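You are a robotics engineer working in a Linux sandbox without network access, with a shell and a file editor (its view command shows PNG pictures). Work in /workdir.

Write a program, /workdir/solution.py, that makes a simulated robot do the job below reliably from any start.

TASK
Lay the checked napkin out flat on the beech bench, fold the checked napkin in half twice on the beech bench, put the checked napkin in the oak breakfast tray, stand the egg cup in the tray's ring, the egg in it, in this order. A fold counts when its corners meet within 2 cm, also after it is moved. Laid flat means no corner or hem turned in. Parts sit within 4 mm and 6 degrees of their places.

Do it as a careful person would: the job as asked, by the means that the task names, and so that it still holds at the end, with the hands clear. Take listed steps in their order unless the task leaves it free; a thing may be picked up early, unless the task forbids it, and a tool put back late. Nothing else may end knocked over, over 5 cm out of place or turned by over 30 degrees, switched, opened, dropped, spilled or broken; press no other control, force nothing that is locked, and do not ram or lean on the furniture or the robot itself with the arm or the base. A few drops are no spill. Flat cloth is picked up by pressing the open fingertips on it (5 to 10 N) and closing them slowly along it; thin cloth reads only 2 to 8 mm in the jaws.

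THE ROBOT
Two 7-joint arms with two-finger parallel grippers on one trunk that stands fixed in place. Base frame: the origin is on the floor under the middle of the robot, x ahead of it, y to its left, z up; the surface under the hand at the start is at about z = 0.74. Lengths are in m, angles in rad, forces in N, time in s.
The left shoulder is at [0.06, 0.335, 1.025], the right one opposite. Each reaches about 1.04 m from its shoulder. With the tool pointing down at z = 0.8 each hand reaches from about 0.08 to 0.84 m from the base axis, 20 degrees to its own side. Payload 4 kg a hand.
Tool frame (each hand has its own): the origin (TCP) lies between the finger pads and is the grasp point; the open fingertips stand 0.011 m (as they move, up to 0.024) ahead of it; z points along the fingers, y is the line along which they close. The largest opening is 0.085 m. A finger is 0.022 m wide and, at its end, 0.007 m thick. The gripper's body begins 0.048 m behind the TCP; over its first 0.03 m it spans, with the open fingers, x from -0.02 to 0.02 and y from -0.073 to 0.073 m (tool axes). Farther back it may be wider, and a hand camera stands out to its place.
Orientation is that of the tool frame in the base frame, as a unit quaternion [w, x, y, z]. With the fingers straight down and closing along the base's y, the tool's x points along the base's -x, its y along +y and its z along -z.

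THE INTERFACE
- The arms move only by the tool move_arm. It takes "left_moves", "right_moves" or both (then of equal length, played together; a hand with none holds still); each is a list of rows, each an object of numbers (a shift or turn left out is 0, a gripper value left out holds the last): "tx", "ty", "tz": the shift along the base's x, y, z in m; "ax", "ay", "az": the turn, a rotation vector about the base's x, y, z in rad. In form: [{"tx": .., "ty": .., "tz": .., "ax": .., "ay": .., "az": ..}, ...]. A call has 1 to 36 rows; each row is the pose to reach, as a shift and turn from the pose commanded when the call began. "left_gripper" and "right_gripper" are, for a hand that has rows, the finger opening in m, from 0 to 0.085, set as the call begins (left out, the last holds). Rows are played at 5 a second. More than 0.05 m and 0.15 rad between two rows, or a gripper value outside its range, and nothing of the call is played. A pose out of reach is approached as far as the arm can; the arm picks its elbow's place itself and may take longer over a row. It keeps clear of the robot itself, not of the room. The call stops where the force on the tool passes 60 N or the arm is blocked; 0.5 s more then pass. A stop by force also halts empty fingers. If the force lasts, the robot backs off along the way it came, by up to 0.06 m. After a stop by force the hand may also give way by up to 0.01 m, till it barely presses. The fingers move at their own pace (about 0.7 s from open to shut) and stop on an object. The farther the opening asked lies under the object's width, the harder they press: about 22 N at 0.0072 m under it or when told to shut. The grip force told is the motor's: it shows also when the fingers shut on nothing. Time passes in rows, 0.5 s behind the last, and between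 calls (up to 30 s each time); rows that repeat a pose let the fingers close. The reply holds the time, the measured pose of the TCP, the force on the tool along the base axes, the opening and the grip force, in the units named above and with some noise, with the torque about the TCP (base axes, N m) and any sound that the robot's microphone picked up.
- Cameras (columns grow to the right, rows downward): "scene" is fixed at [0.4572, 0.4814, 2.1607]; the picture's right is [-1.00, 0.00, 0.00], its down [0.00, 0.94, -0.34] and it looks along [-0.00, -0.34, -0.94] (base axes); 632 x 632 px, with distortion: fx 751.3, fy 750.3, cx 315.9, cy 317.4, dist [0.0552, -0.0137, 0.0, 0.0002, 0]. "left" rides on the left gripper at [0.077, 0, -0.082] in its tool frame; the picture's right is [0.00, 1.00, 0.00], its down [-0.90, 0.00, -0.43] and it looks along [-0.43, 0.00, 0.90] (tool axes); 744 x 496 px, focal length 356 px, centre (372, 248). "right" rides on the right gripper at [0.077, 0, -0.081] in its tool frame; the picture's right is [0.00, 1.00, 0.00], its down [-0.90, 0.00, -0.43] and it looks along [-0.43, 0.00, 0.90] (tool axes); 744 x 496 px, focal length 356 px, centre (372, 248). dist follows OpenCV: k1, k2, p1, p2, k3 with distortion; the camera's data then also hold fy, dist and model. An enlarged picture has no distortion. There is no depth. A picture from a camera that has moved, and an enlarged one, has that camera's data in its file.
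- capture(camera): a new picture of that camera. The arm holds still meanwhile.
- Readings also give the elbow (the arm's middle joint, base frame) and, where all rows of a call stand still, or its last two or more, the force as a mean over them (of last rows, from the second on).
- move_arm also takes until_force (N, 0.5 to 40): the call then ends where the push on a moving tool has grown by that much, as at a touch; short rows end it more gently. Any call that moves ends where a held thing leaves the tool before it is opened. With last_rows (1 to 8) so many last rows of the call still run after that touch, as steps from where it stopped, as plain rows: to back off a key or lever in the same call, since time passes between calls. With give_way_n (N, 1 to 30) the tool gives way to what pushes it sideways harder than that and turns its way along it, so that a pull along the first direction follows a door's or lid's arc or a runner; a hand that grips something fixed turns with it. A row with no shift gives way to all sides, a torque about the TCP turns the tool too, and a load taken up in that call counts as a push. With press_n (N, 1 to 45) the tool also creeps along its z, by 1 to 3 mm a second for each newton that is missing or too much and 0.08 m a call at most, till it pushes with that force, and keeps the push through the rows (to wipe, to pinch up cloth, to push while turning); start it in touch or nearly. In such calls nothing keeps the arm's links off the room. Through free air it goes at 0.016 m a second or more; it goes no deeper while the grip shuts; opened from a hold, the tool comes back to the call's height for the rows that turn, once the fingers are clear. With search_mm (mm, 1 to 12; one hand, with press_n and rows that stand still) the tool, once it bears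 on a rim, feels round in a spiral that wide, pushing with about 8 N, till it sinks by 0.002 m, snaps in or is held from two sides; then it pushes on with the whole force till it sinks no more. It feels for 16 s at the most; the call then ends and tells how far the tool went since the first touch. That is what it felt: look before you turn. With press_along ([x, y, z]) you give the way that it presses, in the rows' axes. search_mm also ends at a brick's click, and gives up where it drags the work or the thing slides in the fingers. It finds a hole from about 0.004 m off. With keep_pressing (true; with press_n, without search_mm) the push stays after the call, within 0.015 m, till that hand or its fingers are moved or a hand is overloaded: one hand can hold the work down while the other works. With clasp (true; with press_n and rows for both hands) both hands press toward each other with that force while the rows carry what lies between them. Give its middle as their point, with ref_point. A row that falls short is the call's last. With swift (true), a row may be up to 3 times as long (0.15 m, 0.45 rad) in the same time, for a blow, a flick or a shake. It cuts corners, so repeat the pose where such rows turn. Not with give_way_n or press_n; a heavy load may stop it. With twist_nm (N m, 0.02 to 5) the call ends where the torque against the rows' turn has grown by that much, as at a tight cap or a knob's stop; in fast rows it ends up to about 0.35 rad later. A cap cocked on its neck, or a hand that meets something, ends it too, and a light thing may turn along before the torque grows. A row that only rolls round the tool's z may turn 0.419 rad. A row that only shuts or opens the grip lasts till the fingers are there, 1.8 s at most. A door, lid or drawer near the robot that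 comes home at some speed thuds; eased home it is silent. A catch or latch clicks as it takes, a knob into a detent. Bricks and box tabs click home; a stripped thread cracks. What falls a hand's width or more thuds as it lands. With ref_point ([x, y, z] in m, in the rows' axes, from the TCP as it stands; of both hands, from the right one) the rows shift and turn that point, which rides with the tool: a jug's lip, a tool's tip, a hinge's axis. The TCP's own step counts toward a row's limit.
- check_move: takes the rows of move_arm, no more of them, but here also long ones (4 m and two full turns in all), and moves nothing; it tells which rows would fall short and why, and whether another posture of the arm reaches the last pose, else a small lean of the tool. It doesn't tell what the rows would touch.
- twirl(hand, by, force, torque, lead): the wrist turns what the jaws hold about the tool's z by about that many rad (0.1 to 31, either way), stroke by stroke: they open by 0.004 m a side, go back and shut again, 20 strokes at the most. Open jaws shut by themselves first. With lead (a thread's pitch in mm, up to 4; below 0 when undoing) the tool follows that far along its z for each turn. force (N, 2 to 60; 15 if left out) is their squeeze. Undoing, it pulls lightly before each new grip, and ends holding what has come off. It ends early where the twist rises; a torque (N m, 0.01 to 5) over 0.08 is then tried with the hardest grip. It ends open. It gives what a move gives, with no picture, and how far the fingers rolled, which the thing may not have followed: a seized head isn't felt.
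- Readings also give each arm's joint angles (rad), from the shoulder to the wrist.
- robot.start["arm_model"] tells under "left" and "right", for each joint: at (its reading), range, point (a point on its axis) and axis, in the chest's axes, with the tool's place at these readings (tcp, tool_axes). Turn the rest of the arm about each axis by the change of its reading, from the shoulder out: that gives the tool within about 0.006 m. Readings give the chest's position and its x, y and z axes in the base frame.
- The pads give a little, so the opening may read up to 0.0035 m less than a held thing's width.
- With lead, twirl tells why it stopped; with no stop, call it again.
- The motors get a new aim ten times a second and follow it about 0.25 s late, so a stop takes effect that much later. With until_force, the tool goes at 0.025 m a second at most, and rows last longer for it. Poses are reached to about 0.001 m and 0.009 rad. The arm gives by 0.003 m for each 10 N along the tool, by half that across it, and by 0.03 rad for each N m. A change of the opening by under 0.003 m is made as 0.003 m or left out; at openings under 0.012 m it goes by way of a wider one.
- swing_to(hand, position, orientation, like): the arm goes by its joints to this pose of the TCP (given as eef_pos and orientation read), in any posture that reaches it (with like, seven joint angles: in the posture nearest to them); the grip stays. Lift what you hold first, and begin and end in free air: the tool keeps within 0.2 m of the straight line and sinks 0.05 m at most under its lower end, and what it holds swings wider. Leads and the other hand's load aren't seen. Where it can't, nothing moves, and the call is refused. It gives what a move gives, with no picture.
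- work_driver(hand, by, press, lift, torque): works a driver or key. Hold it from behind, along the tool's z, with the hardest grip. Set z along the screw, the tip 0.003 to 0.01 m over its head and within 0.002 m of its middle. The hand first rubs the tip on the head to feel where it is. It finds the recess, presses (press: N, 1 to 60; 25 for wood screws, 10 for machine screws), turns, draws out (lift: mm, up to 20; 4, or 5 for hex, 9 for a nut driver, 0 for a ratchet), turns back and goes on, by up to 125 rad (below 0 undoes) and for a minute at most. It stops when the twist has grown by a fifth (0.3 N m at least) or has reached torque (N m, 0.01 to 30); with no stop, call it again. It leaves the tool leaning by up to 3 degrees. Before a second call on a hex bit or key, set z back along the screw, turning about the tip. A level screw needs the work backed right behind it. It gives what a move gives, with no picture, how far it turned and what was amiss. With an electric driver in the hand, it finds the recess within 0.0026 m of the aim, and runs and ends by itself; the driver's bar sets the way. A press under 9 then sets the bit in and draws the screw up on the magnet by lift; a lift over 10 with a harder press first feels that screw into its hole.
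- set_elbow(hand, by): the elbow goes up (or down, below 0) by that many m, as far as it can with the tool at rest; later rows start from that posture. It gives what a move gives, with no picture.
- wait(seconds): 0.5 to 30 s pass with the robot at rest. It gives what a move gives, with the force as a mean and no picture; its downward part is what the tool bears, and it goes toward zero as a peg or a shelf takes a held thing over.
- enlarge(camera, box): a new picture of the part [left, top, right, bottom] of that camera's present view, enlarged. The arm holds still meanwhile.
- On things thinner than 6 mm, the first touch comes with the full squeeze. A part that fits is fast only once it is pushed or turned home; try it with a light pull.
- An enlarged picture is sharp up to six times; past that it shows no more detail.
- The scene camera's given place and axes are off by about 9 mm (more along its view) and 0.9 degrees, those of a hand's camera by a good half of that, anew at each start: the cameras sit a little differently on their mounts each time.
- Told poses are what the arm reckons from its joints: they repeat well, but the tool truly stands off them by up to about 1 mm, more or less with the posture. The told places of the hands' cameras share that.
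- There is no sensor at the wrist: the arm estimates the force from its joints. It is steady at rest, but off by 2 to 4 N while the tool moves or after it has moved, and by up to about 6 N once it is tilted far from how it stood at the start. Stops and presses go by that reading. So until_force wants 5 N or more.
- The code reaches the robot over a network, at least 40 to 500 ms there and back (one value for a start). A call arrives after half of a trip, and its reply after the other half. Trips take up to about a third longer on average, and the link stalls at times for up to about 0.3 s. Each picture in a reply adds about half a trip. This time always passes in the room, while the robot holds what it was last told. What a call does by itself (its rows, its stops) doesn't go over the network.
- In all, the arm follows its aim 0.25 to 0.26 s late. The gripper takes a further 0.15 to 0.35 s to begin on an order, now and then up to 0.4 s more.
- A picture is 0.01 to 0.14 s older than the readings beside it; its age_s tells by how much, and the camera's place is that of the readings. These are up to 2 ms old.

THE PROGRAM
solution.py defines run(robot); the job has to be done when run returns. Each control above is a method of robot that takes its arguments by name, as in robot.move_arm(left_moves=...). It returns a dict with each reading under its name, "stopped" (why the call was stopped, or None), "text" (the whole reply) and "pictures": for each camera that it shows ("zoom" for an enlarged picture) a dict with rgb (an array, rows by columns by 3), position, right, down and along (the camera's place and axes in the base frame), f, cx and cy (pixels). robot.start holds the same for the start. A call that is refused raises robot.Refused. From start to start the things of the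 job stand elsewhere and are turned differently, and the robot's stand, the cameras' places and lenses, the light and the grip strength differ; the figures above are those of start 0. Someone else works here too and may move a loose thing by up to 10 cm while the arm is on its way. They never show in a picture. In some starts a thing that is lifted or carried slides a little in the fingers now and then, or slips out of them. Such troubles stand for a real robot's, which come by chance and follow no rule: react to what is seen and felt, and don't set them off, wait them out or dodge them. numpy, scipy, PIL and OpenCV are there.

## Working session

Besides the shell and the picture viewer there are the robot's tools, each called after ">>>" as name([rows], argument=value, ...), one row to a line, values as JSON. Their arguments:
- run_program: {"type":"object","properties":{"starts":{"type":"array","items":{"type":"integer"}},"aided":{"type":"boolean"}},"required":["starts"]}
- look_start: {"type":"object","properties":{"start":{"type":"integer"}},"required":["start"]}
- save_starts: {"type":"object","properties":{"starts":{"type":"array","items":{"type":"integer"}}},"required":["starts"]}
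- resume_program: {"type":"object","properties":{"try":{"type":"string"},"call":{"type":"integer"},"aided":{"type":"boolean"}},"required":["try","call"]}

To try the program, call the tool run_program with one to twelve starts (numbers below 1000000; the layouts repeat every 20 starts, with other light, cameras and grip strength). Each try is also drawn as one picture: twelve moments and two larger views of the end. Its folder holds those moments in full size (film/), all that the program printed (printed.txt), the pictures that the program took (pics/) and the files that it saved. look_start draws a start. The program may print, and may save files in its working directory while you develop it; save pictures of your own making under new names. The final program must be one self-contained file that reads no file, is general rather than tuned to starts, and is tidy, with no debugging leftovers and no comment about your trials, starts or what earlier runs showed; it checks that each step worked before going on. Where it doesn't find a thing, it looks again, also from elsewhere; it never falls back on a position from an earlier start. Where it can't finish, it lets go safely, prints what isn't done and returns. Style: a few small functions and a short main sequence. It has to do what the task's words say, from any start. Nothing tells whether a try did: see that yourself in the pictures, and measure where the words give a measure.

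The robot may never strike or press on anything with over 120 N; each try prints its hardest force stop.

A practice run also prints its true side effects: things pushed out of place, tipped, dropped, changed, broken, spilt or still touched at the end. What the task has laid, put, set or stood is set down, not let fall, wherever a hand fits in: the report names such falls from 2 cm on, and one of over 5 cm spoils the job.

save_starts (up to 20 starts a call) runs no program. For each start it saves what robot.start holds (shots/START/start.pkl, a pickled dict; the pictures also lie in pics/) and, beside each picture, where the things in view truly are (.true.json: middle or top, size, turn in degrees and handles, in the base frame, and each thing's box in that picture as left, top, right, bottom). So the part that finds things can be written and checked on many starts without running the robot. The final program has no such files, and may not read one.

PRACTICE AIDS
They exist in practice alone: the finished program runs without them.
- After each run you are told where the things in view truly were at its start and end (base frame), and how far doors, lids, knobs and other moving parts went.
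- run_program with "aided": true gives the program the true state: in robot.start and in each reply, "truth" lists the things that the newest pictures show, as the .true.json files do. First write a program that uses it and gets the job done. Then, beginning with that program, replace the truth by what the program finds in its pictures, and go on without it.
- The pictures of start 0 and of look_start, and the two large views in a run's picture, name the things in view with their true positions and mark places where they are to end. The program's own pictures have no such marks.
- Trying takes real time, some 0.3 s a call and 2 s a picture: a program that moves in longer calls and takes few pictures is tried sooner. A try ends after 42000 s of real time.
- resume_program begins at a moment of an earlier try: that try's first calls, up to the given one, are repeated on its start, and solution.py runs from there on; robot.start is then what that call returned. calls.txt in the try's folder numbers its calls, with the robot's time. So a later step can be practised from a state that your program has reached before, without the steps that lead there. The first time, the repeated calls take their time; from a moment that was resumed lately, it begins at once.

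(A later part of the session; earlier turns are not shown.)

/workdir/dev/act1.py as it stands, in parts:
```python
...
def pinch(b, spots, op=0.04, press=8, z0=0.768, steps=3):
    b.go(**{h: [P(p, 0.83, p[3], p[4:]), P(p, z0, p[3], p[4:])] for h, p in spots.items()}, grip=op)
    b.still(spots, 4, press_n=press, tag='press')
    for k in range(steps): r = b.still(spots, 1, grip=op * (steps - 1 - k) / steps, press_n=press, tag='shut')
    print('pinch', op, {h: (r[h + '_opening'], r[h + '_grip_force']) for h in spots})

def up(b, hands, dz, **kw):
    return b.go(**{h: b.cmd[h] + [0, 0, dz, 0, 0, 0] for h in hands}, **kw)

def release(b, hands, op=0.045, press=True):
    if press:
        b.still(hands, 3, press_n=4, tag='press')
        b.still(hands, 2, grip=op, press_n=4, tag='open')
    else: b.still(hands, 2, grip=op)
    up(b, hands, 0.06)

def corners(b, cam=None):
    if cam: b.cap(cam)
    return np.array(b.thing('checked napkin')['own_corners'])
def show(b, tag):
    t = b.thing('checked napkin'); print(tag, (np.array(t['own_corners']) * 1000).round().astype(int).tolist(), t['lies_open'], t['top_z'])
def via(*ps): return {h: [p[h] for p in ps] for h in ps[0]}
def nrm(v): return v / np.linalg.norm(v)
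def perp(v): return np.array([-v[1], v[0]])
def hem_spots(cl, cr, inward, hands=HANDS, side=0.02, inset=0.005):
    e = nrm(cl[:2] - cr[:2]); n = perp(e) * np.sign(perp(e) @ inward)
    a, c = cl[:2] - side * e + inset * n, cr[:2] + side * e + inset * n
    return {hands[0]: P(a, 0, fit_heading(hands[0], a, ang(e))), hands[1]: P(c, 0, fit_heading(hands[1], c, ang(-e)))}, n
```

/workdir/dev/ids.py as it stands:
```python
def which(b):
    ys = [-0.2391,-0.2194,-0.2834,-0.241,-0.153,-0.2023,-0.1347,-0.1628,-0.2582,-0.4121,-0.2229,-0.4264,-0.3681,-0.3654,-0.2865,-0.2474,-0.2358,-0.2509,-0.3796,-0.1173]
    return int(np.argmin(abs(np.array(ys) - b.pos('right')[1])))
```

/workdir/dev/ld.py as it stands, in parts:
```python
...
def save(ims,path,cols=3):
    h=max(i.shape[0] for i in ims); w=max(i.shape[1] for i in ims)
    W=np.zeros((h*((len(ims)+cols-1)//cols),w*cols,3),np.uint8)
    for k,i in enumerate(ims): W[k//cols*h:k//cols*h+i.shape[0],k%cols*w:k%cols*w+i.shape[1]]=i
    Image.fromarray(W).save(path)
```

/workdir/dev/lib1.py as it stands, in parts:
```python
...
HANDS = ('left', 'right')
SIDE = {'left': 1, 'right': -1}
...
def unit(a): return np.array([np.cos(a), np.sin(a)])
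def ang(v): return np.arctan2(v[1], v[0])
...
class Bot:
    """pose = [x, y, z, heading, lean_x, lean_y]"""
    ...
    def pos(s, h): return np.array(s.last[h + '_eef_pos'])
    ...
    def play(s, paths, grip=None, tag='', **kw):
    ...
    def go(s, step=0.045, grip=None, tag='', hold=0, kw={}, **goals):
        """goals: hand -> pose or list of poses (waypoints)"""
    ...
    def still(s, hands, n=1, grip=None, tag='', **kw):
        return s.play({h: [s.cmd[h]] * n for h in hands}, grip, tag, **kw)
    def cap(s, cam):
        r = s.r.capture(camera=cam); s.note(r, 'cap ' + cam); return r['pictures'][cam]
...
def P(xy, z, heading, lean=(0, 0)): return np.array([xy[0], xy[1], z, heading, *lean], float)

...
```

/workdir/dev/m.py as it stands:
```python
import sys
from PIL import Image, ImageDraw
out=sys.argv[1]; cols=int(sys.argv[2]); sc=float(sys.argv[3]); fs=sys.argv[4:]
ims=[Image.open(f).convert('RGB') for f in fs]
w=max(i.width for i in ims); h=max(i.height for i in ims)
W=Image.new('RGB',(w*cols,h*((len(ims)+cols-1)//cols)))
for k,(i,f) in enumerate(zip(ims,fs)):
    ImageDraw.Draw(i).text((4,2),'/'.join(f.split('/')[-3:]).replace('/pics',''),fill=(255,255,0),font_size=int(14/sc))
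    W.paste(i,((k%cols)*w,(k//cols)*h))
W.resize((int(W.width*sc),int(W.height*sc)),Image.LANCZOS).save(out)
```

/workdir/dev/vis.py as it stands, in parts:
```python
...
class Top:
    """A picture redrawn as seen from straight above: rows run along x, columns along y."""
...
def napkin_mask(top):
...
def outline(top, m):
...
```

View /workdir/pics/a.png

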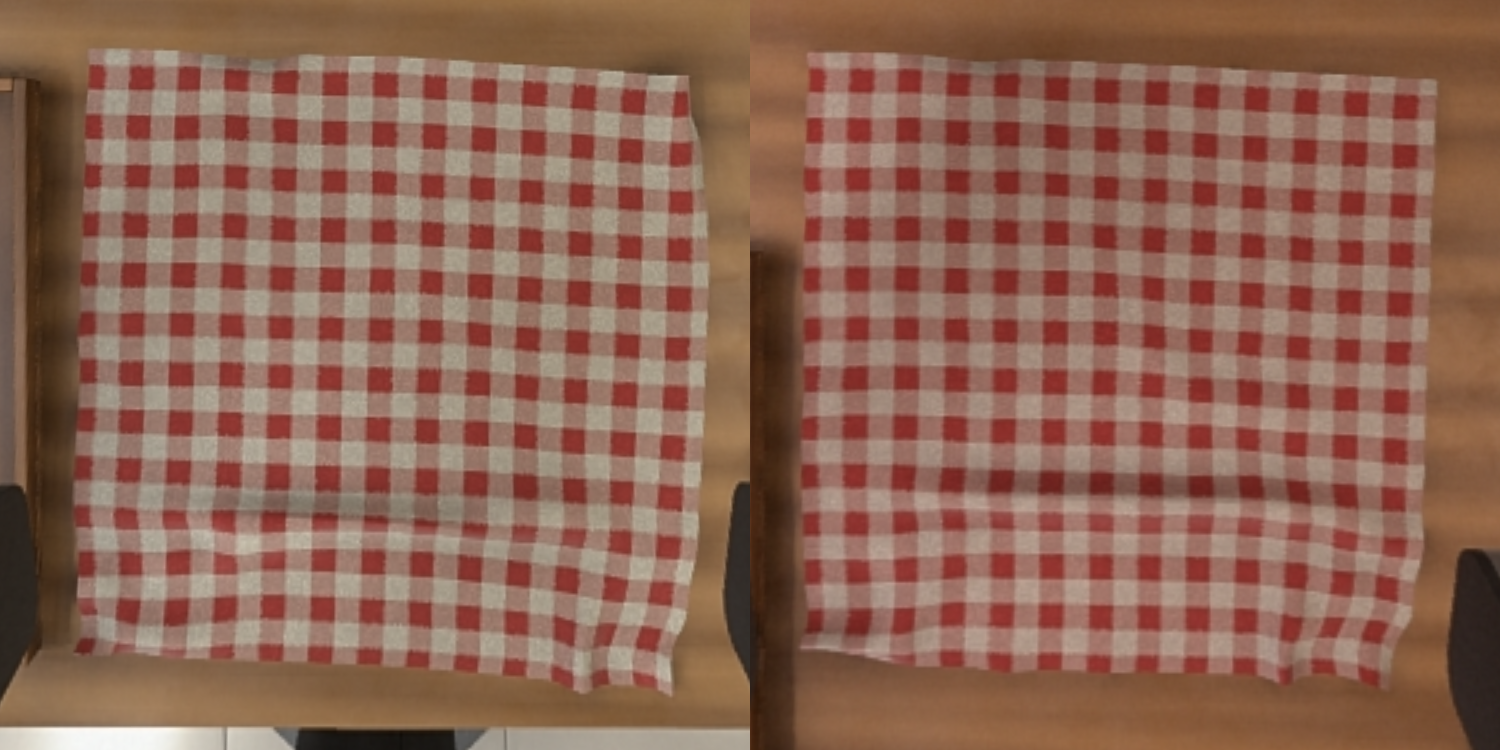

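```bash
cd /workdir; cat > dev/crop.py <<'EOF'
import sys
from PIL import Image, ImageDraw
out=sys.argv[1]; cols=int(sys.argv[2]); fs=sys.argv[3:]
w,h=370,250
W=Image.new('RGB',(w*cols,h*((len(fs)+cols-1)//cols)))
for k,f in enumerate(fs):
    i=Image.open(f).convert('RGB').crop((224,160,520,360)).resize((w,h),Image.LANCZOS)
    ImageDraw.Draw(i).text((4,2),'/'.join(f.split('/')[-3:]).replace('/pics',''),fill=(255,255,0),font_size=14)
    W.paste(i,((k%cols)*w,(k//cols)*h))
W.save(out)
EOF
cat > dev/e8.py <<'EOF'
def rel(b, hands, tag):
    for h in hands: b.cap(h)
    K = corners(b); s = ''
    for h in hands:
        p = b.pos(h); d = K - p; i = np.argsort(np.linalg.norm(d, axis=1))[:2]
        s += f" {h[0]} o{b.last[h + '_opening']} " + str([(int(j), (d[j] * 1000).round().astype(int).tolist()) for j in sorted(i)])
    print('  ', tag, s)

def grab(b, S, op, tag):
    pinch(b, S, op, press=9)
    up(b, list(S), 0.03, grip=0.0, step=0.015)
    rel(b, S, tag)

def fold(b, hands, dest, peak, leans, u, z_end=0.004):
    start = {h: b.cmd[h].copy() for h in hands}
    way = []
    for f, z in ((0.08, 0.045), (0.25, 0.65 * peak), (0.42, peak), (0.58, peak), (0.8, 0.5 * peak), (0.94, 0.02), (1.0, z_end)):
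        way.append({h: P(start[h][:2] + f * (dest[h] - start[h][:2]), 0.765 + z, start[h][3], start[h][4:] + f * (np.array(leans[h]) - start[h][4:])) for h in hands})
    b.go(**via(*way), step=0.025, tag='fold', grip=0.0, hold=1)
    rel(b, hands, 'down')
    b.still(hands, 1, grip=0.05)
    s = {h: b.cmd[h].copy() for h in hands}
    at = lambda d, z: {h: s[h] + [*(d * u), z, 0, 0, 0] for h in hands}
    b.go(**at(0, 0.035), step=0.02)
    rel(b, hands, 'open')
    b.go(**at(-0.035, 0.035), grip=0.0, hold=3)
    b.go(**via(at(-0.035, -0.001), at(0.028, -0.001), at(0.028, 0.04)), step=0.012)
    rel(b, hands, 'swept')
    up(b, hands, 0.05)

def run(robot):
    b = Bot(robot)
    K = corners(b, 'right'); show(b, 'flat')
    far = K[np.argsort(K[:, 0])[2:]]; far = far[np.argsort(-far[:, 1])]
    near = K[np.argsort(K[:, 0])[:2]]; near = near[np.argsort(-near[:, 1])]
    S, n = hem_spots(far[0], far[1], np.array([-1.0, 0]), side=0.017, inset=0.018)
    grab(b, S, 0.03, 'f1')
    T, n = hem_spots(near[0], near[1], np.array([1.0, 0]), side=0.01, inset=0.031)
    fold(b, list(S), {h: T[h][:2] for h in T}, 0.12, {'left': (0, 0), 'right': (0, 0)}, -n)
    b.go(left=P((0.45, 0.45), 1.05, 0.0), right=P((0.48, 0.03), 1.02, 0), grip=0.085)
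    b.cap('right'); show(b, 'fold1')
EOF
cat dev/vis.py dev/lib1.py dev/ids.py dev/act1.py dev/e8.py > solution.py; python3 -c "import solution"
```

```text
(no output)
```

>>> resume_program(try="006_start14", call=36, aided=true)

```text
start 14: the program ran to its end; ended at 119 s after 23 calls; force stops 0; side effects: none; picture: runs/012_start14/film.png
truly, at the start (base frame, m): checked napkin middle [0.579, -0.349, 0.758], its own corners [[0.608, -0.276, 0.745], [0.68, -0.346, 0.743], [0.608, -0.473, 0.741], [0.411, -0.302, 0.741]], 30% lying open; beech bench top [0.585, 0.19, 0.74], turned -90.0 degrees; oak breakfast tray top [0.443, 0.37, 0.746], turned -90.0 degrees; egg cup middle [0.299, -0.333, 0.771], turned -8.0 degrees; boiled egg middle [0.312, -0.244, 0.777], turned -8.0 degrees; oak breakfast tray middle [0.405, 0.37, 0.751], turned -90.0 degrees; egg board middle [0.305, -0.288, 0.752], turned -8.0 degrees
truly, at the end (base frame, m): checked napkin middle [0.368, 0.04, 0.742], its own corners [[0.276, 0.222, 0.741], [0.327, 0.199, 0.758], [0.294, -0.138, 0.754], [0.265, -0.142, 0.741]], 51% lying open; beech bench top [0.585, 0.19, 0.74], turned -90.0 degrees; oak breakfast tray top [0.443, 0.37, 0.746], turned -90.0 degrees; egg cup middle [0.299, -0.333, 0.771], turned -8.0 degrees; boiled egg middle [0.312, -0.244, 0.777], turned -8.0 degrees; oak breakfast tray middle [0.405, 0.37, 0.751], turned -90.0 degrees; egg board middle [0.305, -0.288, 0.752], turned -8.0 degrees
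flat [[338, 213, 742], [694, 214, 744], [678, -161, 741], [315, -133, 745]] 0.96 0.754
pinch 0.03 {'left': (0.0021, 14.1), 'right': (0.0018, 18.5)}
   f1  l o0.0021 [(0, [-332, 24, -48]), (1, [13, 2, -32])] r o0.0018 [(2, [2, -11, -33]), (3, [-340, -1, -46])]
   down  l o0.0021 [(0, [-31, 19, -25]), (1, [15, 2, -25])] r o0.0 [(2, [17, -11, -20]), (3, [-29, -19, -22])]
   open  l o0.0504 [(0, [-27, 19, -60]), (1, [22, -6, -43])] r o0.0508 [(2, [10, -16, -46]), (3, [-19, -21, -59])]
   swept  l o0.0 [(0, [-63, 18, -65]), (1, [-12, -5, -48])] r o0.0 [(2, [-23, -14, -51]), (3, [-52, -18, -64])]
fold1 [[276, 222, 741], [327, 199, 758], [294, -138, 754], [265, -142, 741]] 0.51 0.759
```

```bash
cd /workdir; python3 dev/crop.py pics/a.png 4 $(ls runs/012_start14/pics/*.png | tail -n +2)
```

```text
(no output)
```

View /workdir/pics/a.png

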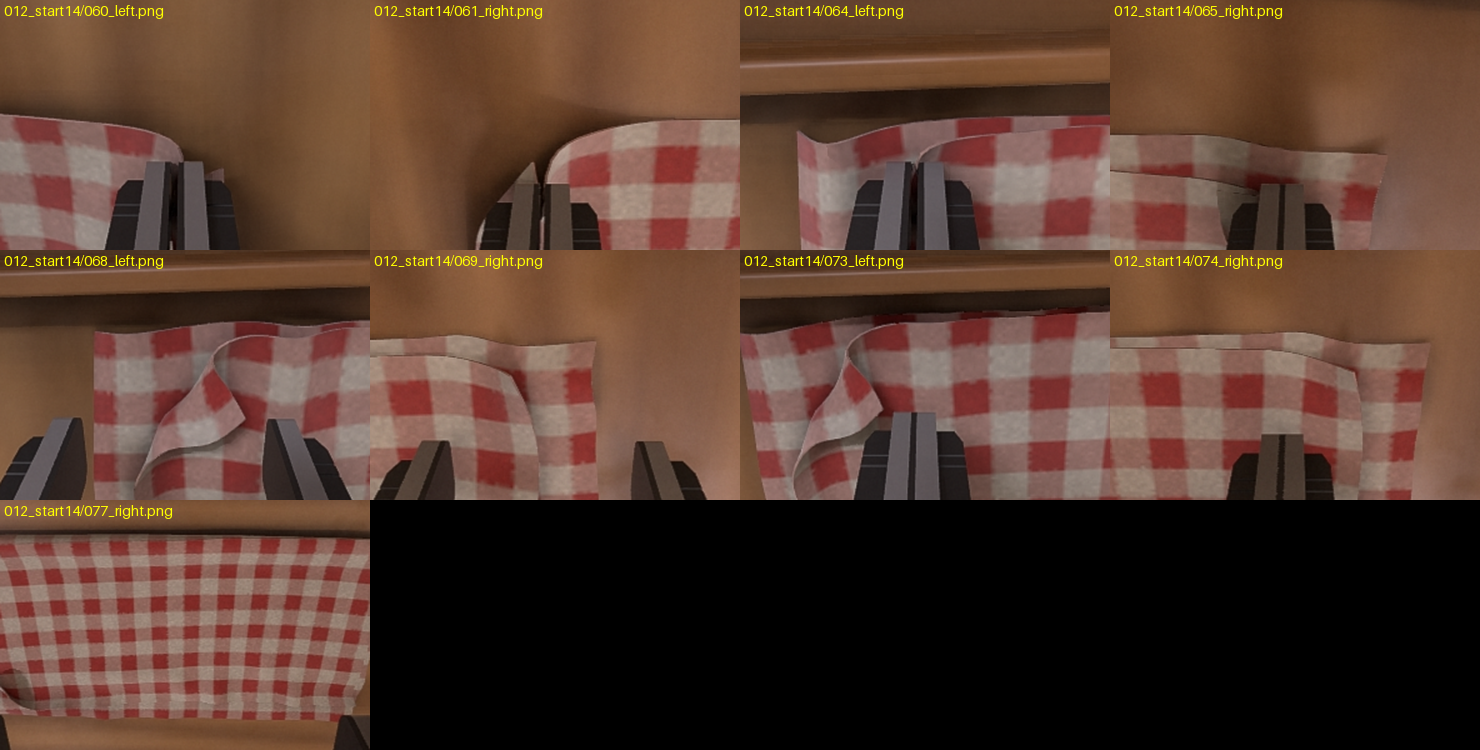

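```bash
cd /workdir; cat > dev/e9.py <<'EOF'
def rel(b, hands, tag):
    for h in hands: b.cap(h)
    K = corners(b); s = ''
    for h in hands:
        p = b.pos(h); d = K - p; i = [j for j in range(4) if np.linalg.norm(d[j]) < 0.09]
        s += f" {h[0]} o{b.last[h + '_opening']} " + str([(j, (d[j] * 1000).round().astype(int).tolist()) for j in i])
    print('  ', tag, s)

def grab(b, S, op, tag):
    pinch(b, S, op, press=9)
    up(b, list(S), 0.03, grip=0.0, step=0.015)
    rel(b, S, tag)

def spread(b, hands, u, op, press=5):
    b.still(hands, 3, press_n=press, tag='press')
    for k in (1, 2, 3):
        b.play({h: [b.cmd[h], b.cmd[h]] + [b.cmd[h] + [*(u * op / 6 * f), 0, 0, 0, 0] for f in (0.5, 1, 1)] for h in hands}, grip=op * k / 3, press_n=press, tag='spread')
    up(b, hands, 0.035, step=0.02)

def zig(b, hands, u, base, leans, targets, op, inset, zs):
    def at(d, z, f): return {h: P(base[h] - d * u, 0.765 + z, b.cmd[h][3], b.cmd[h][4:] + f * np.array(leans[h])) for h in hands}
    b.go(**via(at(0.02, 0.15, 0.3), at(-0.04, 0.37, 1)), step=0.04, hold=3, grip=0.0, tag='hang')
    show(b, 'hang') if b.cap('scene') else 0
    w = [at(0.0, 0.33, -0.1), at(0.17, 0.17, -0.7), at(0.20, 0.16, -0.8)]
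    b.go(**via(*w), step=0.025, tag='lower')
    for h in hands: b.cap(h)
    show(b, 'lower')
    T = targets(corners(b))
    def to(d, z): return {h: P(T[h] - (d + inset + op / 2) * u, 0.765 + z, b.cmd[h][3], b.cmd[h][4:] - 0.2 * np.array(leans[h])) for h in hands}
    b.go(**via(to(0.09, 0.115), to(0.0, 0.02), to(0, zs)), step=0.02, tag='upper')
    rel(b, hands, 'down')
    spread(b, hands, u, op)
    rel(b, hands, 'spread')
    up(b, hands, 0.05)

def run(robot):
    b = Bot(robot)
    K = corners(b, 'right'); show(b, 'flat')
    S, n = hem_spots(K[0], K[3], np.array([1.0, 0]), side=0.018, inset=0.026)
    grab(b, S, 0.04, 'f1')
    span = np.linalg.norm(b.pos('left') - b.pos('right')); yc = 0.02
    def t1(K):
        e = nrm((K[1] - K[2])[:2]); m = (K[1] + K[2])[:2] / 2
        return {'left': K[1, :2] - 0.018 * e, 'right': K[2, :2] + 0.022 * e}
    zig(b, HANDS, np.array([-1.0, 0]), {'left': np.array([0.33, yc + span / 2]), 'right': np.array([0.33, yc - span / 2])}, {'left': (0, 0), 'right': (0, 0)}, t1, 0.04, 0.026, 0.004)
    b.go(left=P((0.45, 0.45), 1.05, 0.0), right=P((0.48, 0.03), 1.02, 0), grip=0.085)
    b.cap('right'); show(b, 'fold1')
    K = corners(b); r = K[2:].mean(0); l = K[:2].mean(0)
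    u = nrm((l - r)[:2]); v = -perp(u); a = ang(v)
    S = {'right': P(l[:2] + 0.022 * v - 0.032 * u, 0, np.pi + a, 0.1 * v), 'left': P(l[:2] + 0.16 * v - 0.032 * u, 0, a, -0.1 * v)}
    b.go(right=P(S['right'], 0.9, S['right'][3], S['right'][4:]))
    b.go(left=P(S['left'], 0.9, S['left'][3], S['left'][4:]))
    grab(b, S, 0.044, 'f2')
    base = {h: b.cmd[h][:2] + 0.0 * u for h in HANDS}
    def t2(K):
        c = K[2:, :2].mean(0); return {'right': c + 0.022 * v, 'left': c + 0.16 * v}
    zig(b, HANDS, u, base, {'left': (0.15, 0), 'right': 0.55 * u + 0.1 * v}, t2, 0.044, 0.032, 0.008)
    b.go(right=P((0.4, -0.3), 1.05, 2.0), grip=0.085)
    b.go(left=P((0.46, 0.1), 0.95, 0.0), grip=0.085)
    b.cap('left'); show(b, 'fold2')
EOF
cat dev/vis.py dev/lib1.py dev/ids.py dev/act1.py dev/e9.py > solution.py; python3 -c "import solution"; grep -h "^flat" runs/006_start*/printed.txt
```

```text
flat [[339, 167, 753], [693, 161, 744], [676, -186, 741], [310, -185, 746]] 0.95 0.756
flat [[332, 259, 753], [685, 245, 742], [576, -47, 741], [325, -96, 746]] 0.81 0.773
flat [[338, 213, 742], [694, 214, 744], [678, -161, 741], [315, -133, 745]] 0.96 0.754
flat [[565, -134, 741], [643, 58, 751], [494, -48, 741], [331, -93, 753]] 0.38 0.787
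flat [[332, 309, 741], [693, 289, 741], [606, -32, 742], [324, -55, 746]] 0.86 0.768
flat [[432, 121, 743], [684, 203, 762], [615, -54, 741], [329, -85, 741]] 0.77 0.768
flat [[330, 217, 744], [694, 198, 742], [634, -162, 741], [318, -142, 746]] 0.88 0.774
flat [[326, 105, 741], [694, 102, 743], [606, -214, 741], [320, -243, 741]] 0.87 0.764
```

>>> resume_program(try="006_start14", call=36, aided=true)

```text
start 14: the program ran to its end; ended at 176 s after 56 calls; force stops 0; side effects: none; picture: runs/013_start14/film.png
truly, at the start (base frame, m): checked napkin middle [0.579, -0.349, 0.758], its own corners [[0.608, -0.276, 0.745], [0.68, -0.346, 0.743], [0.608, -0.473, 0.741], [0.411, -0.302, 0.741]], 30% lying open; beech bench top [0.585, 0.19, 0.74], turned -90.0 degrees; oak breakfast tray top [0.443, 0.37, 0.746], turned -90.0 degrees; egg cup middle [0.299, -0.333, 0.771], turned -8.0 degrees; boiled egg middle [0.312, -0.244, 0.777], turned -8.0 degrees; oak breakfast tray middle [0.405, 0.37, 0.751], turned -90.0 degrees; egg board middle [0.305, -0.288, 0.752], turned -8.0 degrees
truly, at the end (base frame, m): checked napkin middle [0.491, 0.104, 0.749], its own corners [[0.463, 0.157, 0.743], [0.523, 0.06, 0.742], [0.504, 0.24, 0.741], [0.33, 0.126, 0.748]], 31% lying open; beech bench top [0.585, 0.19, 0.74], turned -90.0 degrees; oak breakfast tray top [0.443, 0.37, 0.746], turned -90.0 degrees; egg cup middle [0.299, -0.333, 0.771], turned -8.0 degrees; boiled egg middle [0.312, -0.244, 0.777], turned -8.0 degrees; egg board middle [0.305, -0.288, 0.752], turned -8.0 degrees; oak breakfast tray middle [0.405, 0.37, 0.751], turned -90.0 degrees
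flat [[338, 213, 742], [694, 214, 744], [678, -161, 741], [315, -133, 745]] 0.96 0.754
pinch 0.04 {'left': (0.0024, 27.9), 'right': (0.0024, 5.5)}
   f1  l o0.0024 [(0, [2, 23, -25])] r o0.0024 [(3, [-8, -2, -49])]
hang [[289, 200, 1109], [291, 217, 800], [305, -152, 780], [274, -144, 1089]] 0.08 1.125
lower [[529, 200, 899], [341, 217, 741], [340, -138, 741], [514, -144, 879]] 0.54 0.915
   down  l o0.0024 [(0, [2, 21, -27]), (1, [-48, 25, -27])] r o0.0024 [(2, [-38, -23, -27]), (3, [3, -1, -27])]
   spread  l o0.0395 [(0, [22, 21, -57]), (1, [-29, 25, -58])] r o0.0395 [(2, [-15, -23, -58]), (3, [19, -1, -58])]
fold1 [[386, 221, 742], [335, 225, 741], [350, -139, 741], [384, -118, 741]] 0.48 0.77
pinch 0.044 {'right': (0.0038, 7.8), 'left': (0.0021, 26.2)}
   f2  r o0.0038 [(0, [26, 6, -31]), (1, [-43, 48, -50])] l o0.0021 []
hang [[410, 250, 1109], [521, 245, 965], [496, 219, 741], [336, 242, 814]] 0.09 1.137
lower [[412, -2, 891], [512, 48, 759], [499, 212, 741], [342, 157, 749]] 0.33 0.926
   down  l o0.0021 [] r o0.0035 [(0, [29, 1, -25])]
   spread  l o0.0444 [] r o0.0444 [(0, [20, 5, -53])]
fold2 [[463, 157, 743], [523, 60, 742], [504, 240, 741], [330, 126, 748]] 0.31 0.776
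```

```bash
cd /workdir; python3 dev/m.py pics/a.png 4 0.5 $(ls runs/013_start14/pics/*.png | tail -n +2)
```

```text
(no output)
```

View /workdir/pics/a.png

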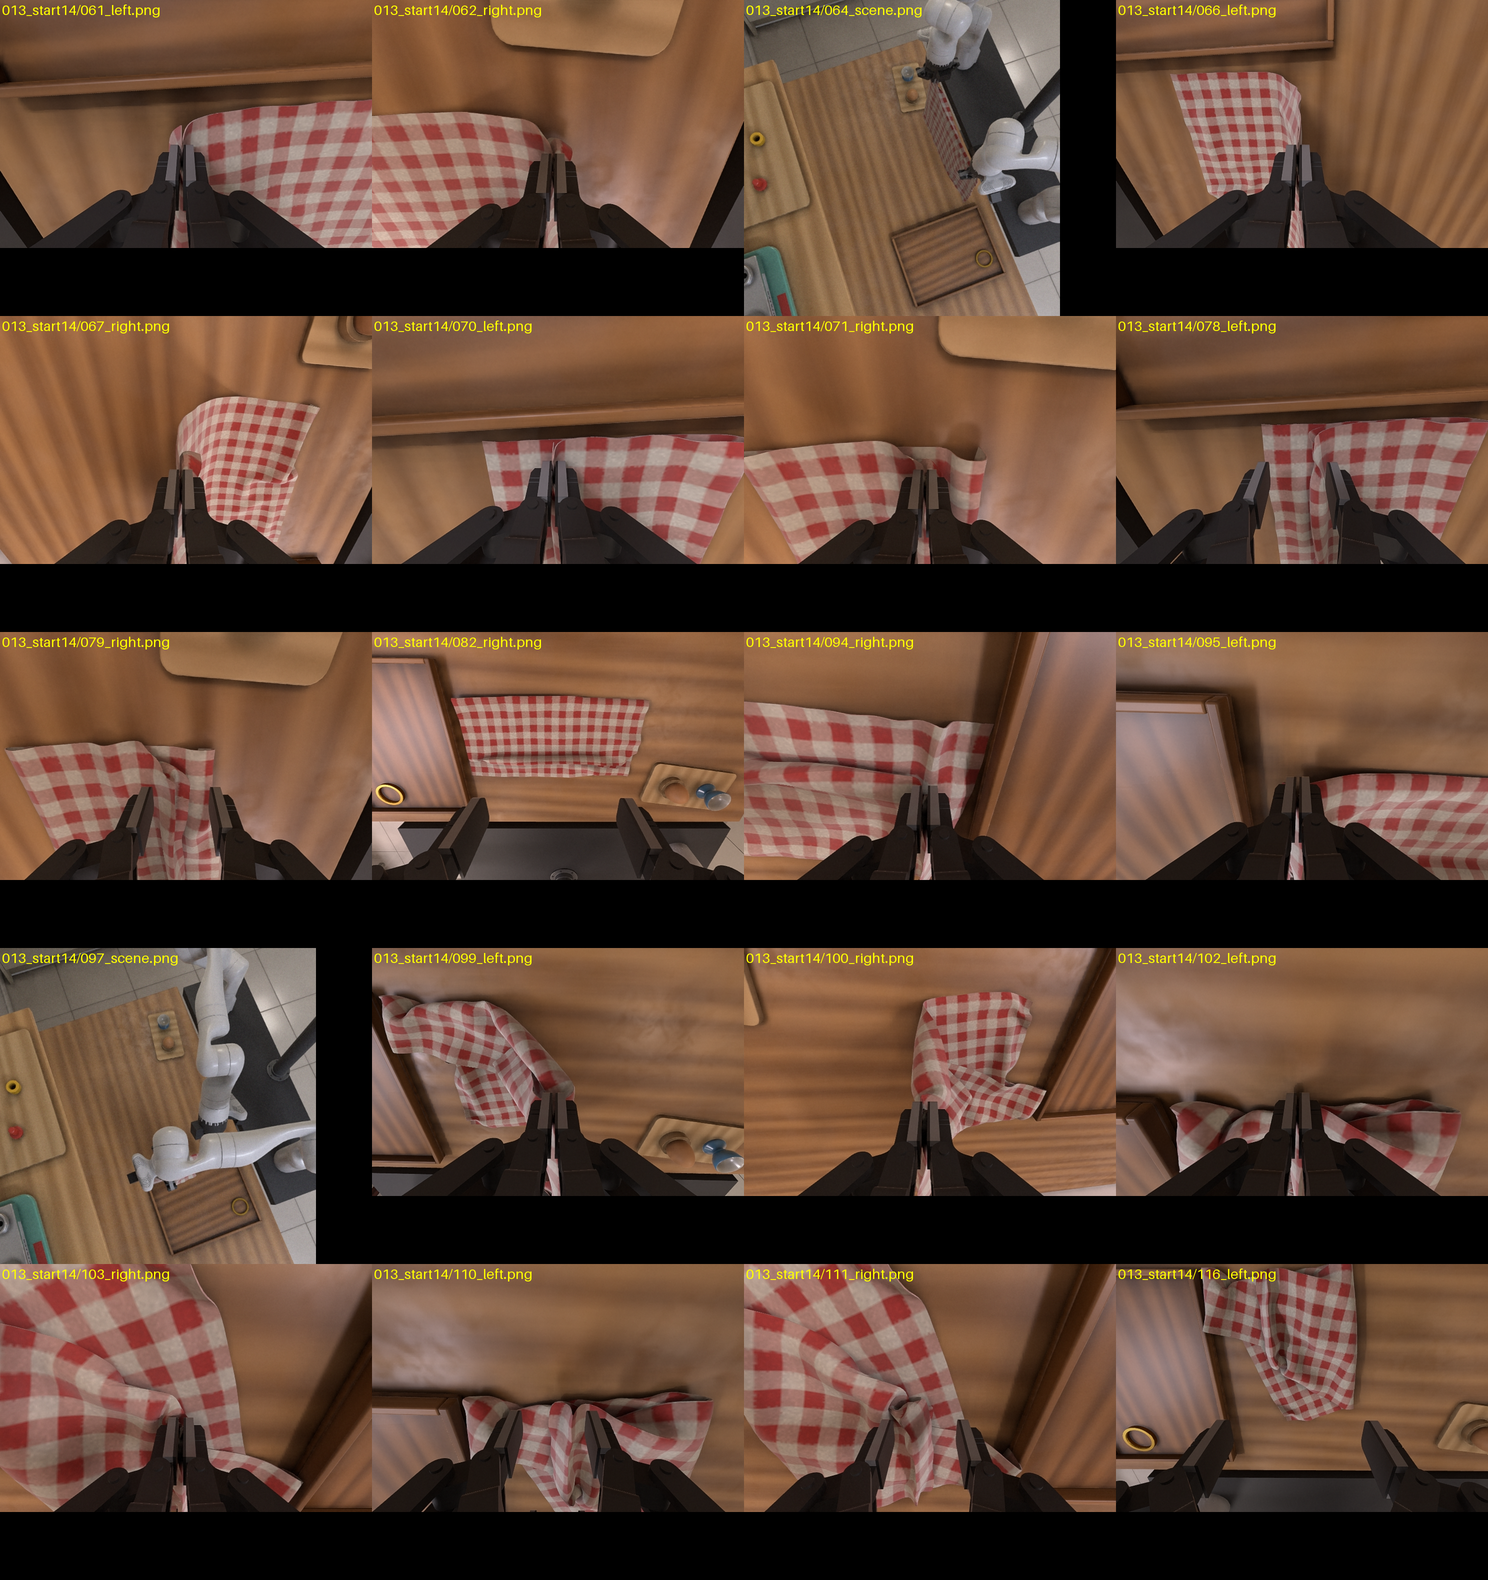

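```bash
cd /workdir; cat > dev/e7.py <<'EOF'
def grab(b, S, op, tag):
    pinch(b, S, op, press=9)
    up(b, list(S), 0.03, grip=0.0, step=0.015)
    for h in S: b.cap(h)
    print({h: b.last[h + '_opening'] for h in S}, end=' '); show(b, tag)

def pair(c, z, span, turn, heads, leans):
    e = unit(np.pi / 2 + turn)
    return {h: P(np.array(c) + SIDE[h] * e * span / 2, z, heads[h] + turn, Rot.from_euler('z', turn).apply([*leans[h], 0])[:2]) for h in HANDS}

def drape(b, x, y, span, heads, roll, z0, reach=0.0, pitch=0.3):
    def at(dx, z, far, p=0.0): return pair((x + dx, y), z0 + z, span, 0, heads, {'left': (p + 0.4 * far * reach, roll['left']), 'right': (p + 0.6 * far * reach, roll['right'] + far * reach)})
    b.go(**at(0.22, 0.19, 1), step=0.035, hold=3, grip=0.0, tag='over')
    b.cap('left'); show(b, 'hang')
    b.go(**via(at(0.16, 0.14, 0.7), at(0.035, 0.02, 0.2, pitch), at(0.02, 0, 0.1, pitch)), step=0.025, tag='lay')
    b.cap('left'); show(b, 'down')
    b.still(HANDS, 1, grip=0.04)
    up(b, HANDS, 0.05, step=0.025)
    for h in HANDS: b.cap(h)

def run(robot):
    b = Bot(robot)
    K = corners(b, 'right'); show(b, 'flat')
    e = nrm((K[1] - K[2])[:2]); n = perp(e)
    S = {'left': P(K[1, :2] + 0.19 * n - 0.016 * e, 0, ang(e)), 'right': P(K[2, :2] + 0.19 * n + 0.016 * e, 0, ang(-e))}
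    grab(b, S, 0.05, 'f1')
    span = np.linalg.norm(b.pos('left') - b.pos('right'))
    up(b, HANDS, 0.15)
    drape(b, 0.34, 0.03, span, {'left': np.pi / 2, 'right': -np.pi / 2}, {'left': 0, 'right': 0}, 0.767)
    b.go(left=P((0.45, 0.45), 1.05, 0.0), right=P((0.5, 0.03), 1.02, 0), grip=0.085)
    b.cap('right'); show(b, 'fold1')
    K = corners(b); u = nrm((K[1] - K[2])[:2]); v = -perp(u); a = ang(v); m = (K[1] + K[2])[:2] / 2
    S = {'right': P(m - 0.165 * v, 0, a, 0.3 * v), 'left': P(m - 0.022 * v, 0, a, -0.05 * v)}
    b.go(right=P(S['right'], 0.9, S['right'][3], S['right'][4:]))
    b.go(left=P(S['left'], 0.9, S['left'][3], S['left'][4:]))
    grab(b, S, 0.055, 'f2')
    span = np.linalg.norm(b.pos('left') - b.pos('right')); c = (b.pos('left') + b.pos('right'))[:2] / 2
    heads = {'left': np.pi / 2, 'right': np.pi / 2}; roll = {'left': -0.05, 'right': 0.3}; leans = {h: (0, roll[h]) for h in HANDS}
    b.go(**via(*[pair(c, 0.96, span, t, heads, leans) for t in np.linspace(a - np.pi / 2, 0, 5)]), step=0.035)
    drape(b, 0.34, 0.03, span, heads, roll, 0.77, pitch=0.0)
    held = {h: b.cmd[h] - [0, 0, 0.05, 0, 0, 0] for h in HANDS}
    show(b, 'fold2')
    b.go(**held, step=0.025); b.still(HANDS, 1, grip=0.0)
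    up(b, HANDS, 0.03, grip=0.0, step=0.015)
    for h in HANDS: b.cap(h)
    print({h: b.last[h + '_opening'] for h in S}, end=' '); show(b, 'regrip')
    b.go(**pair((0.44, 0.03), 0.98, span, 0, heads, leans))
    drape(b, 0.345, 0.365, span, heads, roll, 0.776, reach=0.25)
    b.go(right=P((0.4, -0.1), 1.05, 1.0), grip=0.085)
    b.go(left=P((0.47, 0.37), 0.98, 0.0), grip=0.085)
    b.cap('left'); show(b, 'tray')
EOF
cat dev/vis.py dev/lib1.py dev/ids.py dev/act1.py dev/e7.py > solution.py; python3 -c "import solution"
```

```text
(no output)
```

>>> resume_program(try="006_start14", call=36, aided=true)

```text
start 14: the program ran to its end; ended at 169 s after 56 calls; force stops 0; side effects: none; picture: runs/014_start14/film.png
truly, at the start (base frame, m): checked napkin middle [0.579, -0.349, 0.758], its own corners [[0.608, -0.276, 0.745], [0.68, -0.346, 0.743], [0.608, -0.473, 0.741], [0.411, -0.302, 0.741]], 30% lying open; beech bench top [0.585, 0.19, 0.74], turned -90.0 degrees; oak breakfast tray top [0.443, 0.37, 0.746], turned -90.0 degrees; egg cup middle [0.299, -0.333, 0.771], turned -8.0 degrees; boiled egg middle [0.312, -0.244, 0.777], turned -8.0 degrees; oak breakfast tray middle [0.405, 0.37, 0.751], turned -90.0 degrees; egg board middle [0.305, -0.288, 0.752], turned -8.0 degrees
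truly, at the end (base frame, m): checked napkin middle [0.432, 0.372, 0.75], its own corners [[0.501, 0.467, 0.747], [0.5, 0.461, 0.747], [0.508, 0.483, 0.747], [0.546, 0.435, 0.747]], 28% lying open; beech bench top [0.585, 0.19, 0.74], turned -90.0 degrees; oak breakfast tray top [0.443, 0.37, 0.746], turned -90.0 degrees; egg cup middle [0.299, -0.333, 0.771], turned -8.0 degrees; boiled egg middle [0.312, -0.244, 0.777], turned -8.0 degrees; oak breakfast tray middle [0.405, 0.37, 0.751], turned -90.0 degrees; egg board middle [0.305, -0.288, 0.752], turned -8.0 degrees
flat [[338, 213, 742], [694, 214, 744], [678, -161, 741], [315, -133, 745]] 0.96 0.754
pinch 0.05 {'left': (0.0021, 18.7), 'right': (0.0024, 6.9)}
{'left': 0.0021, 'right': 0.0024} f1 [[346, 213, 741], [670, 211, 744], [652, -163, 741], [341, -156, 742]] 0.86 0.784
hang [[565, 201, 762], [582, 213, 762], [585, -160, 762], [560, -166, 777]] 0.08 0.948
down [[534, 199, 742], [537, 217, 744], [536, -161, 741], [510, -171, 741]] 0.49 0.765
fold1 [[534, 199, 742], [537, 217, 744], [539, -158, 741], [513, -169, 741]] 0.52 0.759
pinch 0.055 {'right': (0.0091, 25.9), 'left': (0.0084, 17.8)}
{'right': 0.0059, 'left': 0.0046} f2 [[535, 166, 743], [535, 183, 746], [539, -140, 741], [513, -153, 741]] 0.44 0.789
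hang [[571, 111, 777], [545, 107, 766], [588, 119, 760], [586, 103, 746]] 0.07 0.951
down [[507, 110, 741], [485, 109, 742], [534, 120, 741], [547, 101, 741]] 0.25 0.767
fold2 [[505, 108, 741], [484, 107, 743], [533, 117, 741], [546, 98, 741]] 0.27 0.766
{'right': 0.0073, 'left': 0.0038} regrip [[498, 110, 741], [477, 109, 743], [507, 132, 741], [535, 100, 741]] 0.24 0.793
hang [[567, 456, 783], [558, 446, 769], [564, 481, 799], [562, 429, 750]] 0.07 0.961
down [[514, 460, 747], [516, 453, 747], [519, 477, 747], [552, 420, 747]] 0.26 0.774
tray [[501, 467, 747], [500, 461, 747], [508, 483, 747], [546, 435, 747]] 0.28 0.776
```

```bash
cd /workdir; python3 dev/m.py pics/a.png 4 0.5 $(ls runs/014_start14/pics/*.png | tail -n +2)
```

```text
(no output)
```

View /workdir/pics/a.png

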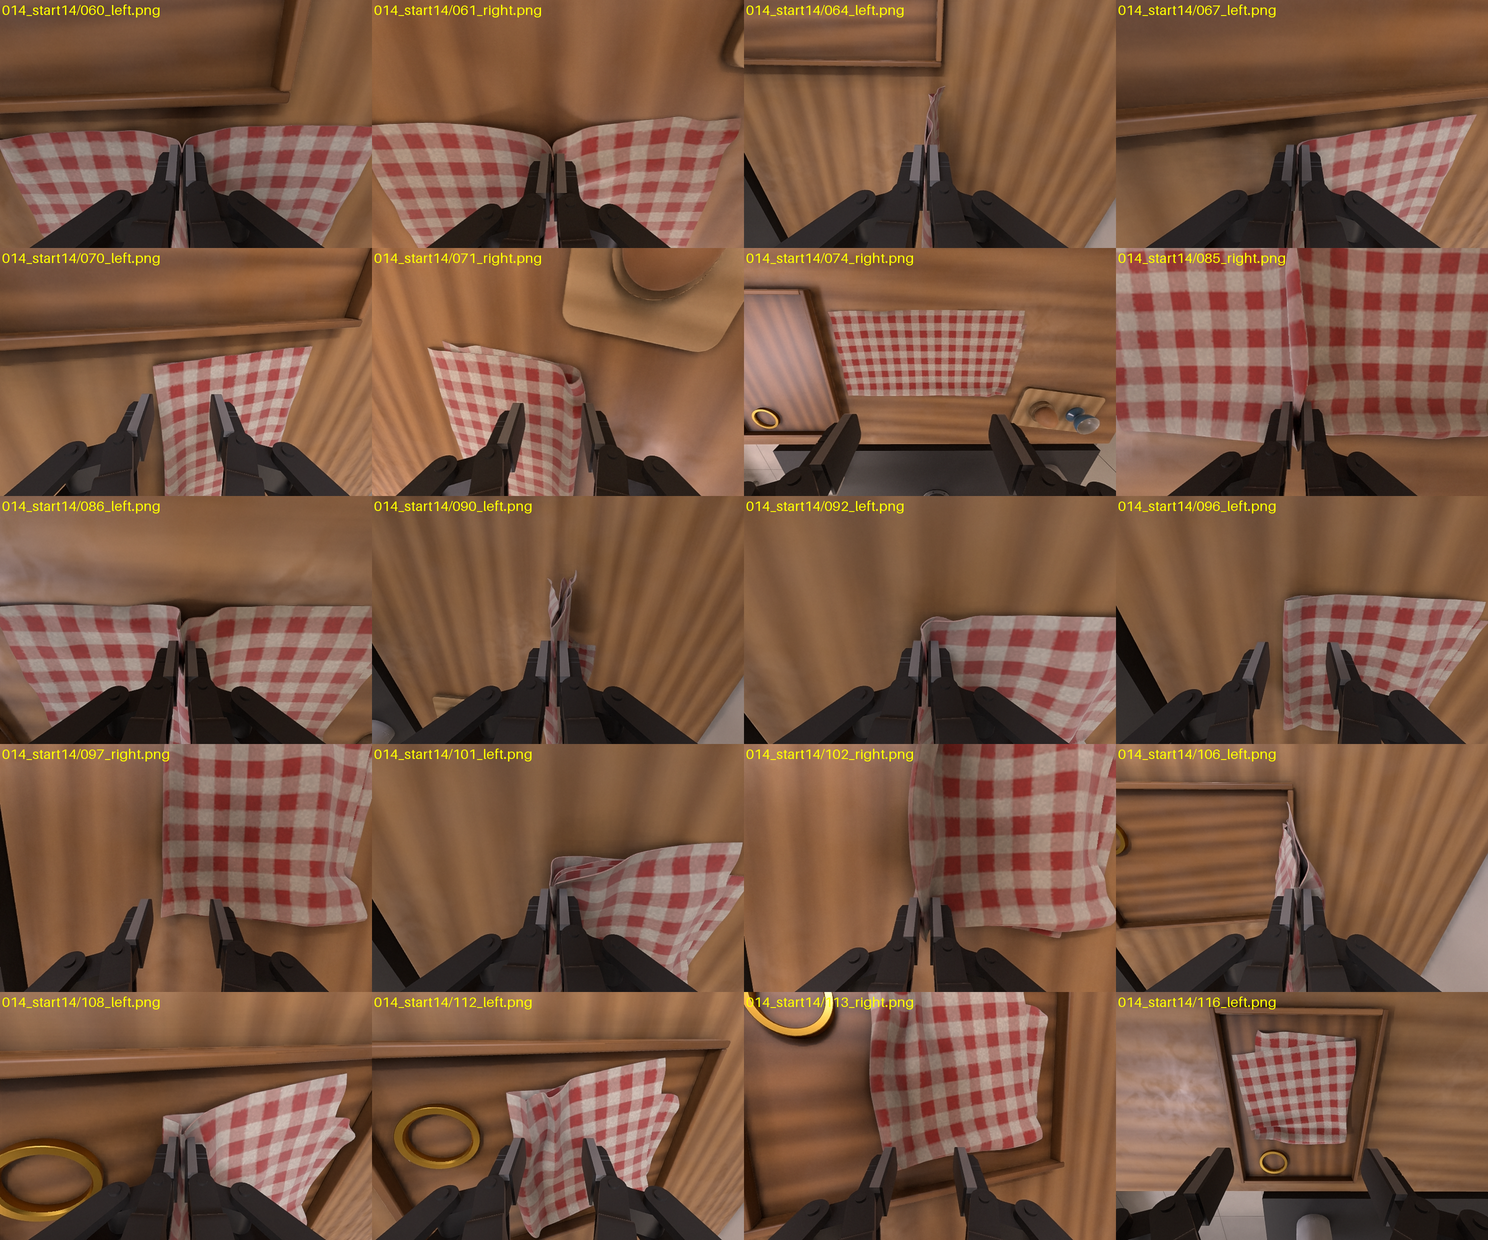

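```bash
cd /workdir; cat > dev/e7.py <<'EOF'
def grab(b, S, op, tag):
    pinch(b, S, op, press=9)
    up(b, list(S), 0.03, grip=0.0, step=0.015)
    for h in S: b.cap(h)
    print({h: b.last[h + '_opening'] for h in S}, end=' '); show(b, tag)

def pair(c, z, span, turn, heads, leans):
    e = unit(np.pi / 2 + turn)
    return {h: P(np.array(c) + SIDE[h] * e * span / 2, z, heads[h] + turn, Rot.from_euler('z', turn).apply([*leans[h], 0])[:2]) for h in HANDS}

def drape(b, xn, x, y, span, heads, roll, z0):
    def at(x, z, p): return pair((x, y), z, span, 0, heads, {h: (-p, roll[h]) for h in HANDS})
    b.go(**via(at(xn + 0.1, 0.97, 0.3), at(xn - 0.035, 0.97, 0.45), at(xn - 0.035, 0.86, 0.45)), step=0.035, hold=2, grip=0.0, tag='over')
    b.cap('left'); show(b, 'hang')
    b.go(**via(at(xn + 0.04, 0.80, 0.45), at(xn + 0.2, 0.79, 0.45), at(x - 0.01, 0.785, 0.4), at(x, z0, 0.4)), step=0.025, tag='lay')
    b.cap('left'); show(b, 'down')
    b.still(HANDS, 1, grip=0.04)
    up(b, HANDS, 0.05, step=0.025)

def run(robot):
    b = Bot(robot)
    K = corners(b, 'right'); show(b, 'flat'); xn = 0.19
    e = nrm((K[1] - K[2])[:2]); n = perp(e)
    S = {'left': P(K[1, :2] + 0.19 * n - 0.016 * e, 0, ang(e)), 'right': P(K[2, :2] + 0.19 * n + 0.016 * e, 0, ang(-e))}
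    grab(b, S, 0.05, 'f1')
    span = np.linalg.norm(b.pos('left') - b.pos('right'))
    up(b, HANDS, 0.15)
    drape(b, xn, 0.50, 0.03, span, {'left': np.pi / 2, 'right': -np.pi / 2}, {'left': 0, 'right': 0}, 0.769)
    b.go(left=P((0.45, 0.45), 1.05, 0.0), right=P((0.5, 0.03), 1.02, 0), grip=0.085)
    b.cap('right'); show(b, 'fold1')
    K = corners(b); l, r = K[:2, :2].mean(0), K[2:, :2].mean(0); u = nrm(l - r); v = -perp(u); a = ang(v); m = (l + r) / 2
    S = {'right': P(m + 0.024 * v, 0, a, 0.2 * v), 'left': P(m + 0.168 * v, 0, a, -0.1 * v)}
    b.go(right=P(S['right'], 0.9, S['right'][3], S['right'][4:]))
    b.go(left=P(S['left'], 0.9, S['left'][3], S['left'][4:]))
    grab(b, S, 0.055, 'f2')
    span = np.linalg.norm(b.pos('left') - b.pos('right')); c = (b.pos('left') + b.pos('right'))[:2] / 2
    heads = {'left': np.pi / 2, 'right': np.pi / 2}; roll = {'left': -0.1, 'right': 0.2}; leans = {h: (0, roll[h]) for h in HANDS}
    b.go(**via(*[pair(c, 0.96, span, t, heads, leans) for t in np.linspace(a - np.pi / 2, 0, 5)]), step=0.035)
    drape(b, xn, xn + 0.335, 0.07, span, heads, roll, 0.772)
    b.go(right=P((0.4, -0.2), 1.0, 1.0), grip=0.085)
    b.go(left=P((0.47, 0.07), 0.95, 0.0), grip=0.085)
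    pic = b.cap('left'); show(b, 'fold2')
    c = np.array([xn + 0.26, 0.07]); u = np.array([0, 1.0]); v = np.array([1.0, 0])
    top = Top(pic, c, 0.25); o = outline(top, napkin_mask(top)); c = (o.max(0) + o.min(0)) / 2; near = o[abs((o - c) @ v) < 0.02]; c = c + u * ((near - c) @ u).max(); print('edge', c)
    S = {'left': P(c - 0.022 * u, 0, np.pi / 2)}
    grab(b, S, 0.05, 'carry')
    p = b.cmd['left'].copy(); g = np.array([0.45, 0.37])
    b.go(left=[P(p[:2] + 0.01 * u, 0.85, p[3]), P(g + [0, -0.06], 0.85, p[3])], step=0.02)
    b.cap('scene'); show(b, 'over')
    b.go(left=[P(g + [0, 0.05], 0.83, p[3]), P(g + [0, 0.095], 0.80, p[3]), P(g + [0, 0.085], 0.777, p[3])], step=0.02)
    b.cap('left'); show(b, 'in')
    release(b, ['left'], 0.05)
    b.go(left=P(g + [0.04, 0], 0.98, 0.0), grip=0.085)
    b.cap('left'); show(b, 'tray')
EOF
cat dev/vis.py dev/lib1.py dev/ids.py dev/act1.py dev/e7.py > solution.py; python3 -c "import solution"
```

```text
(no output)
```

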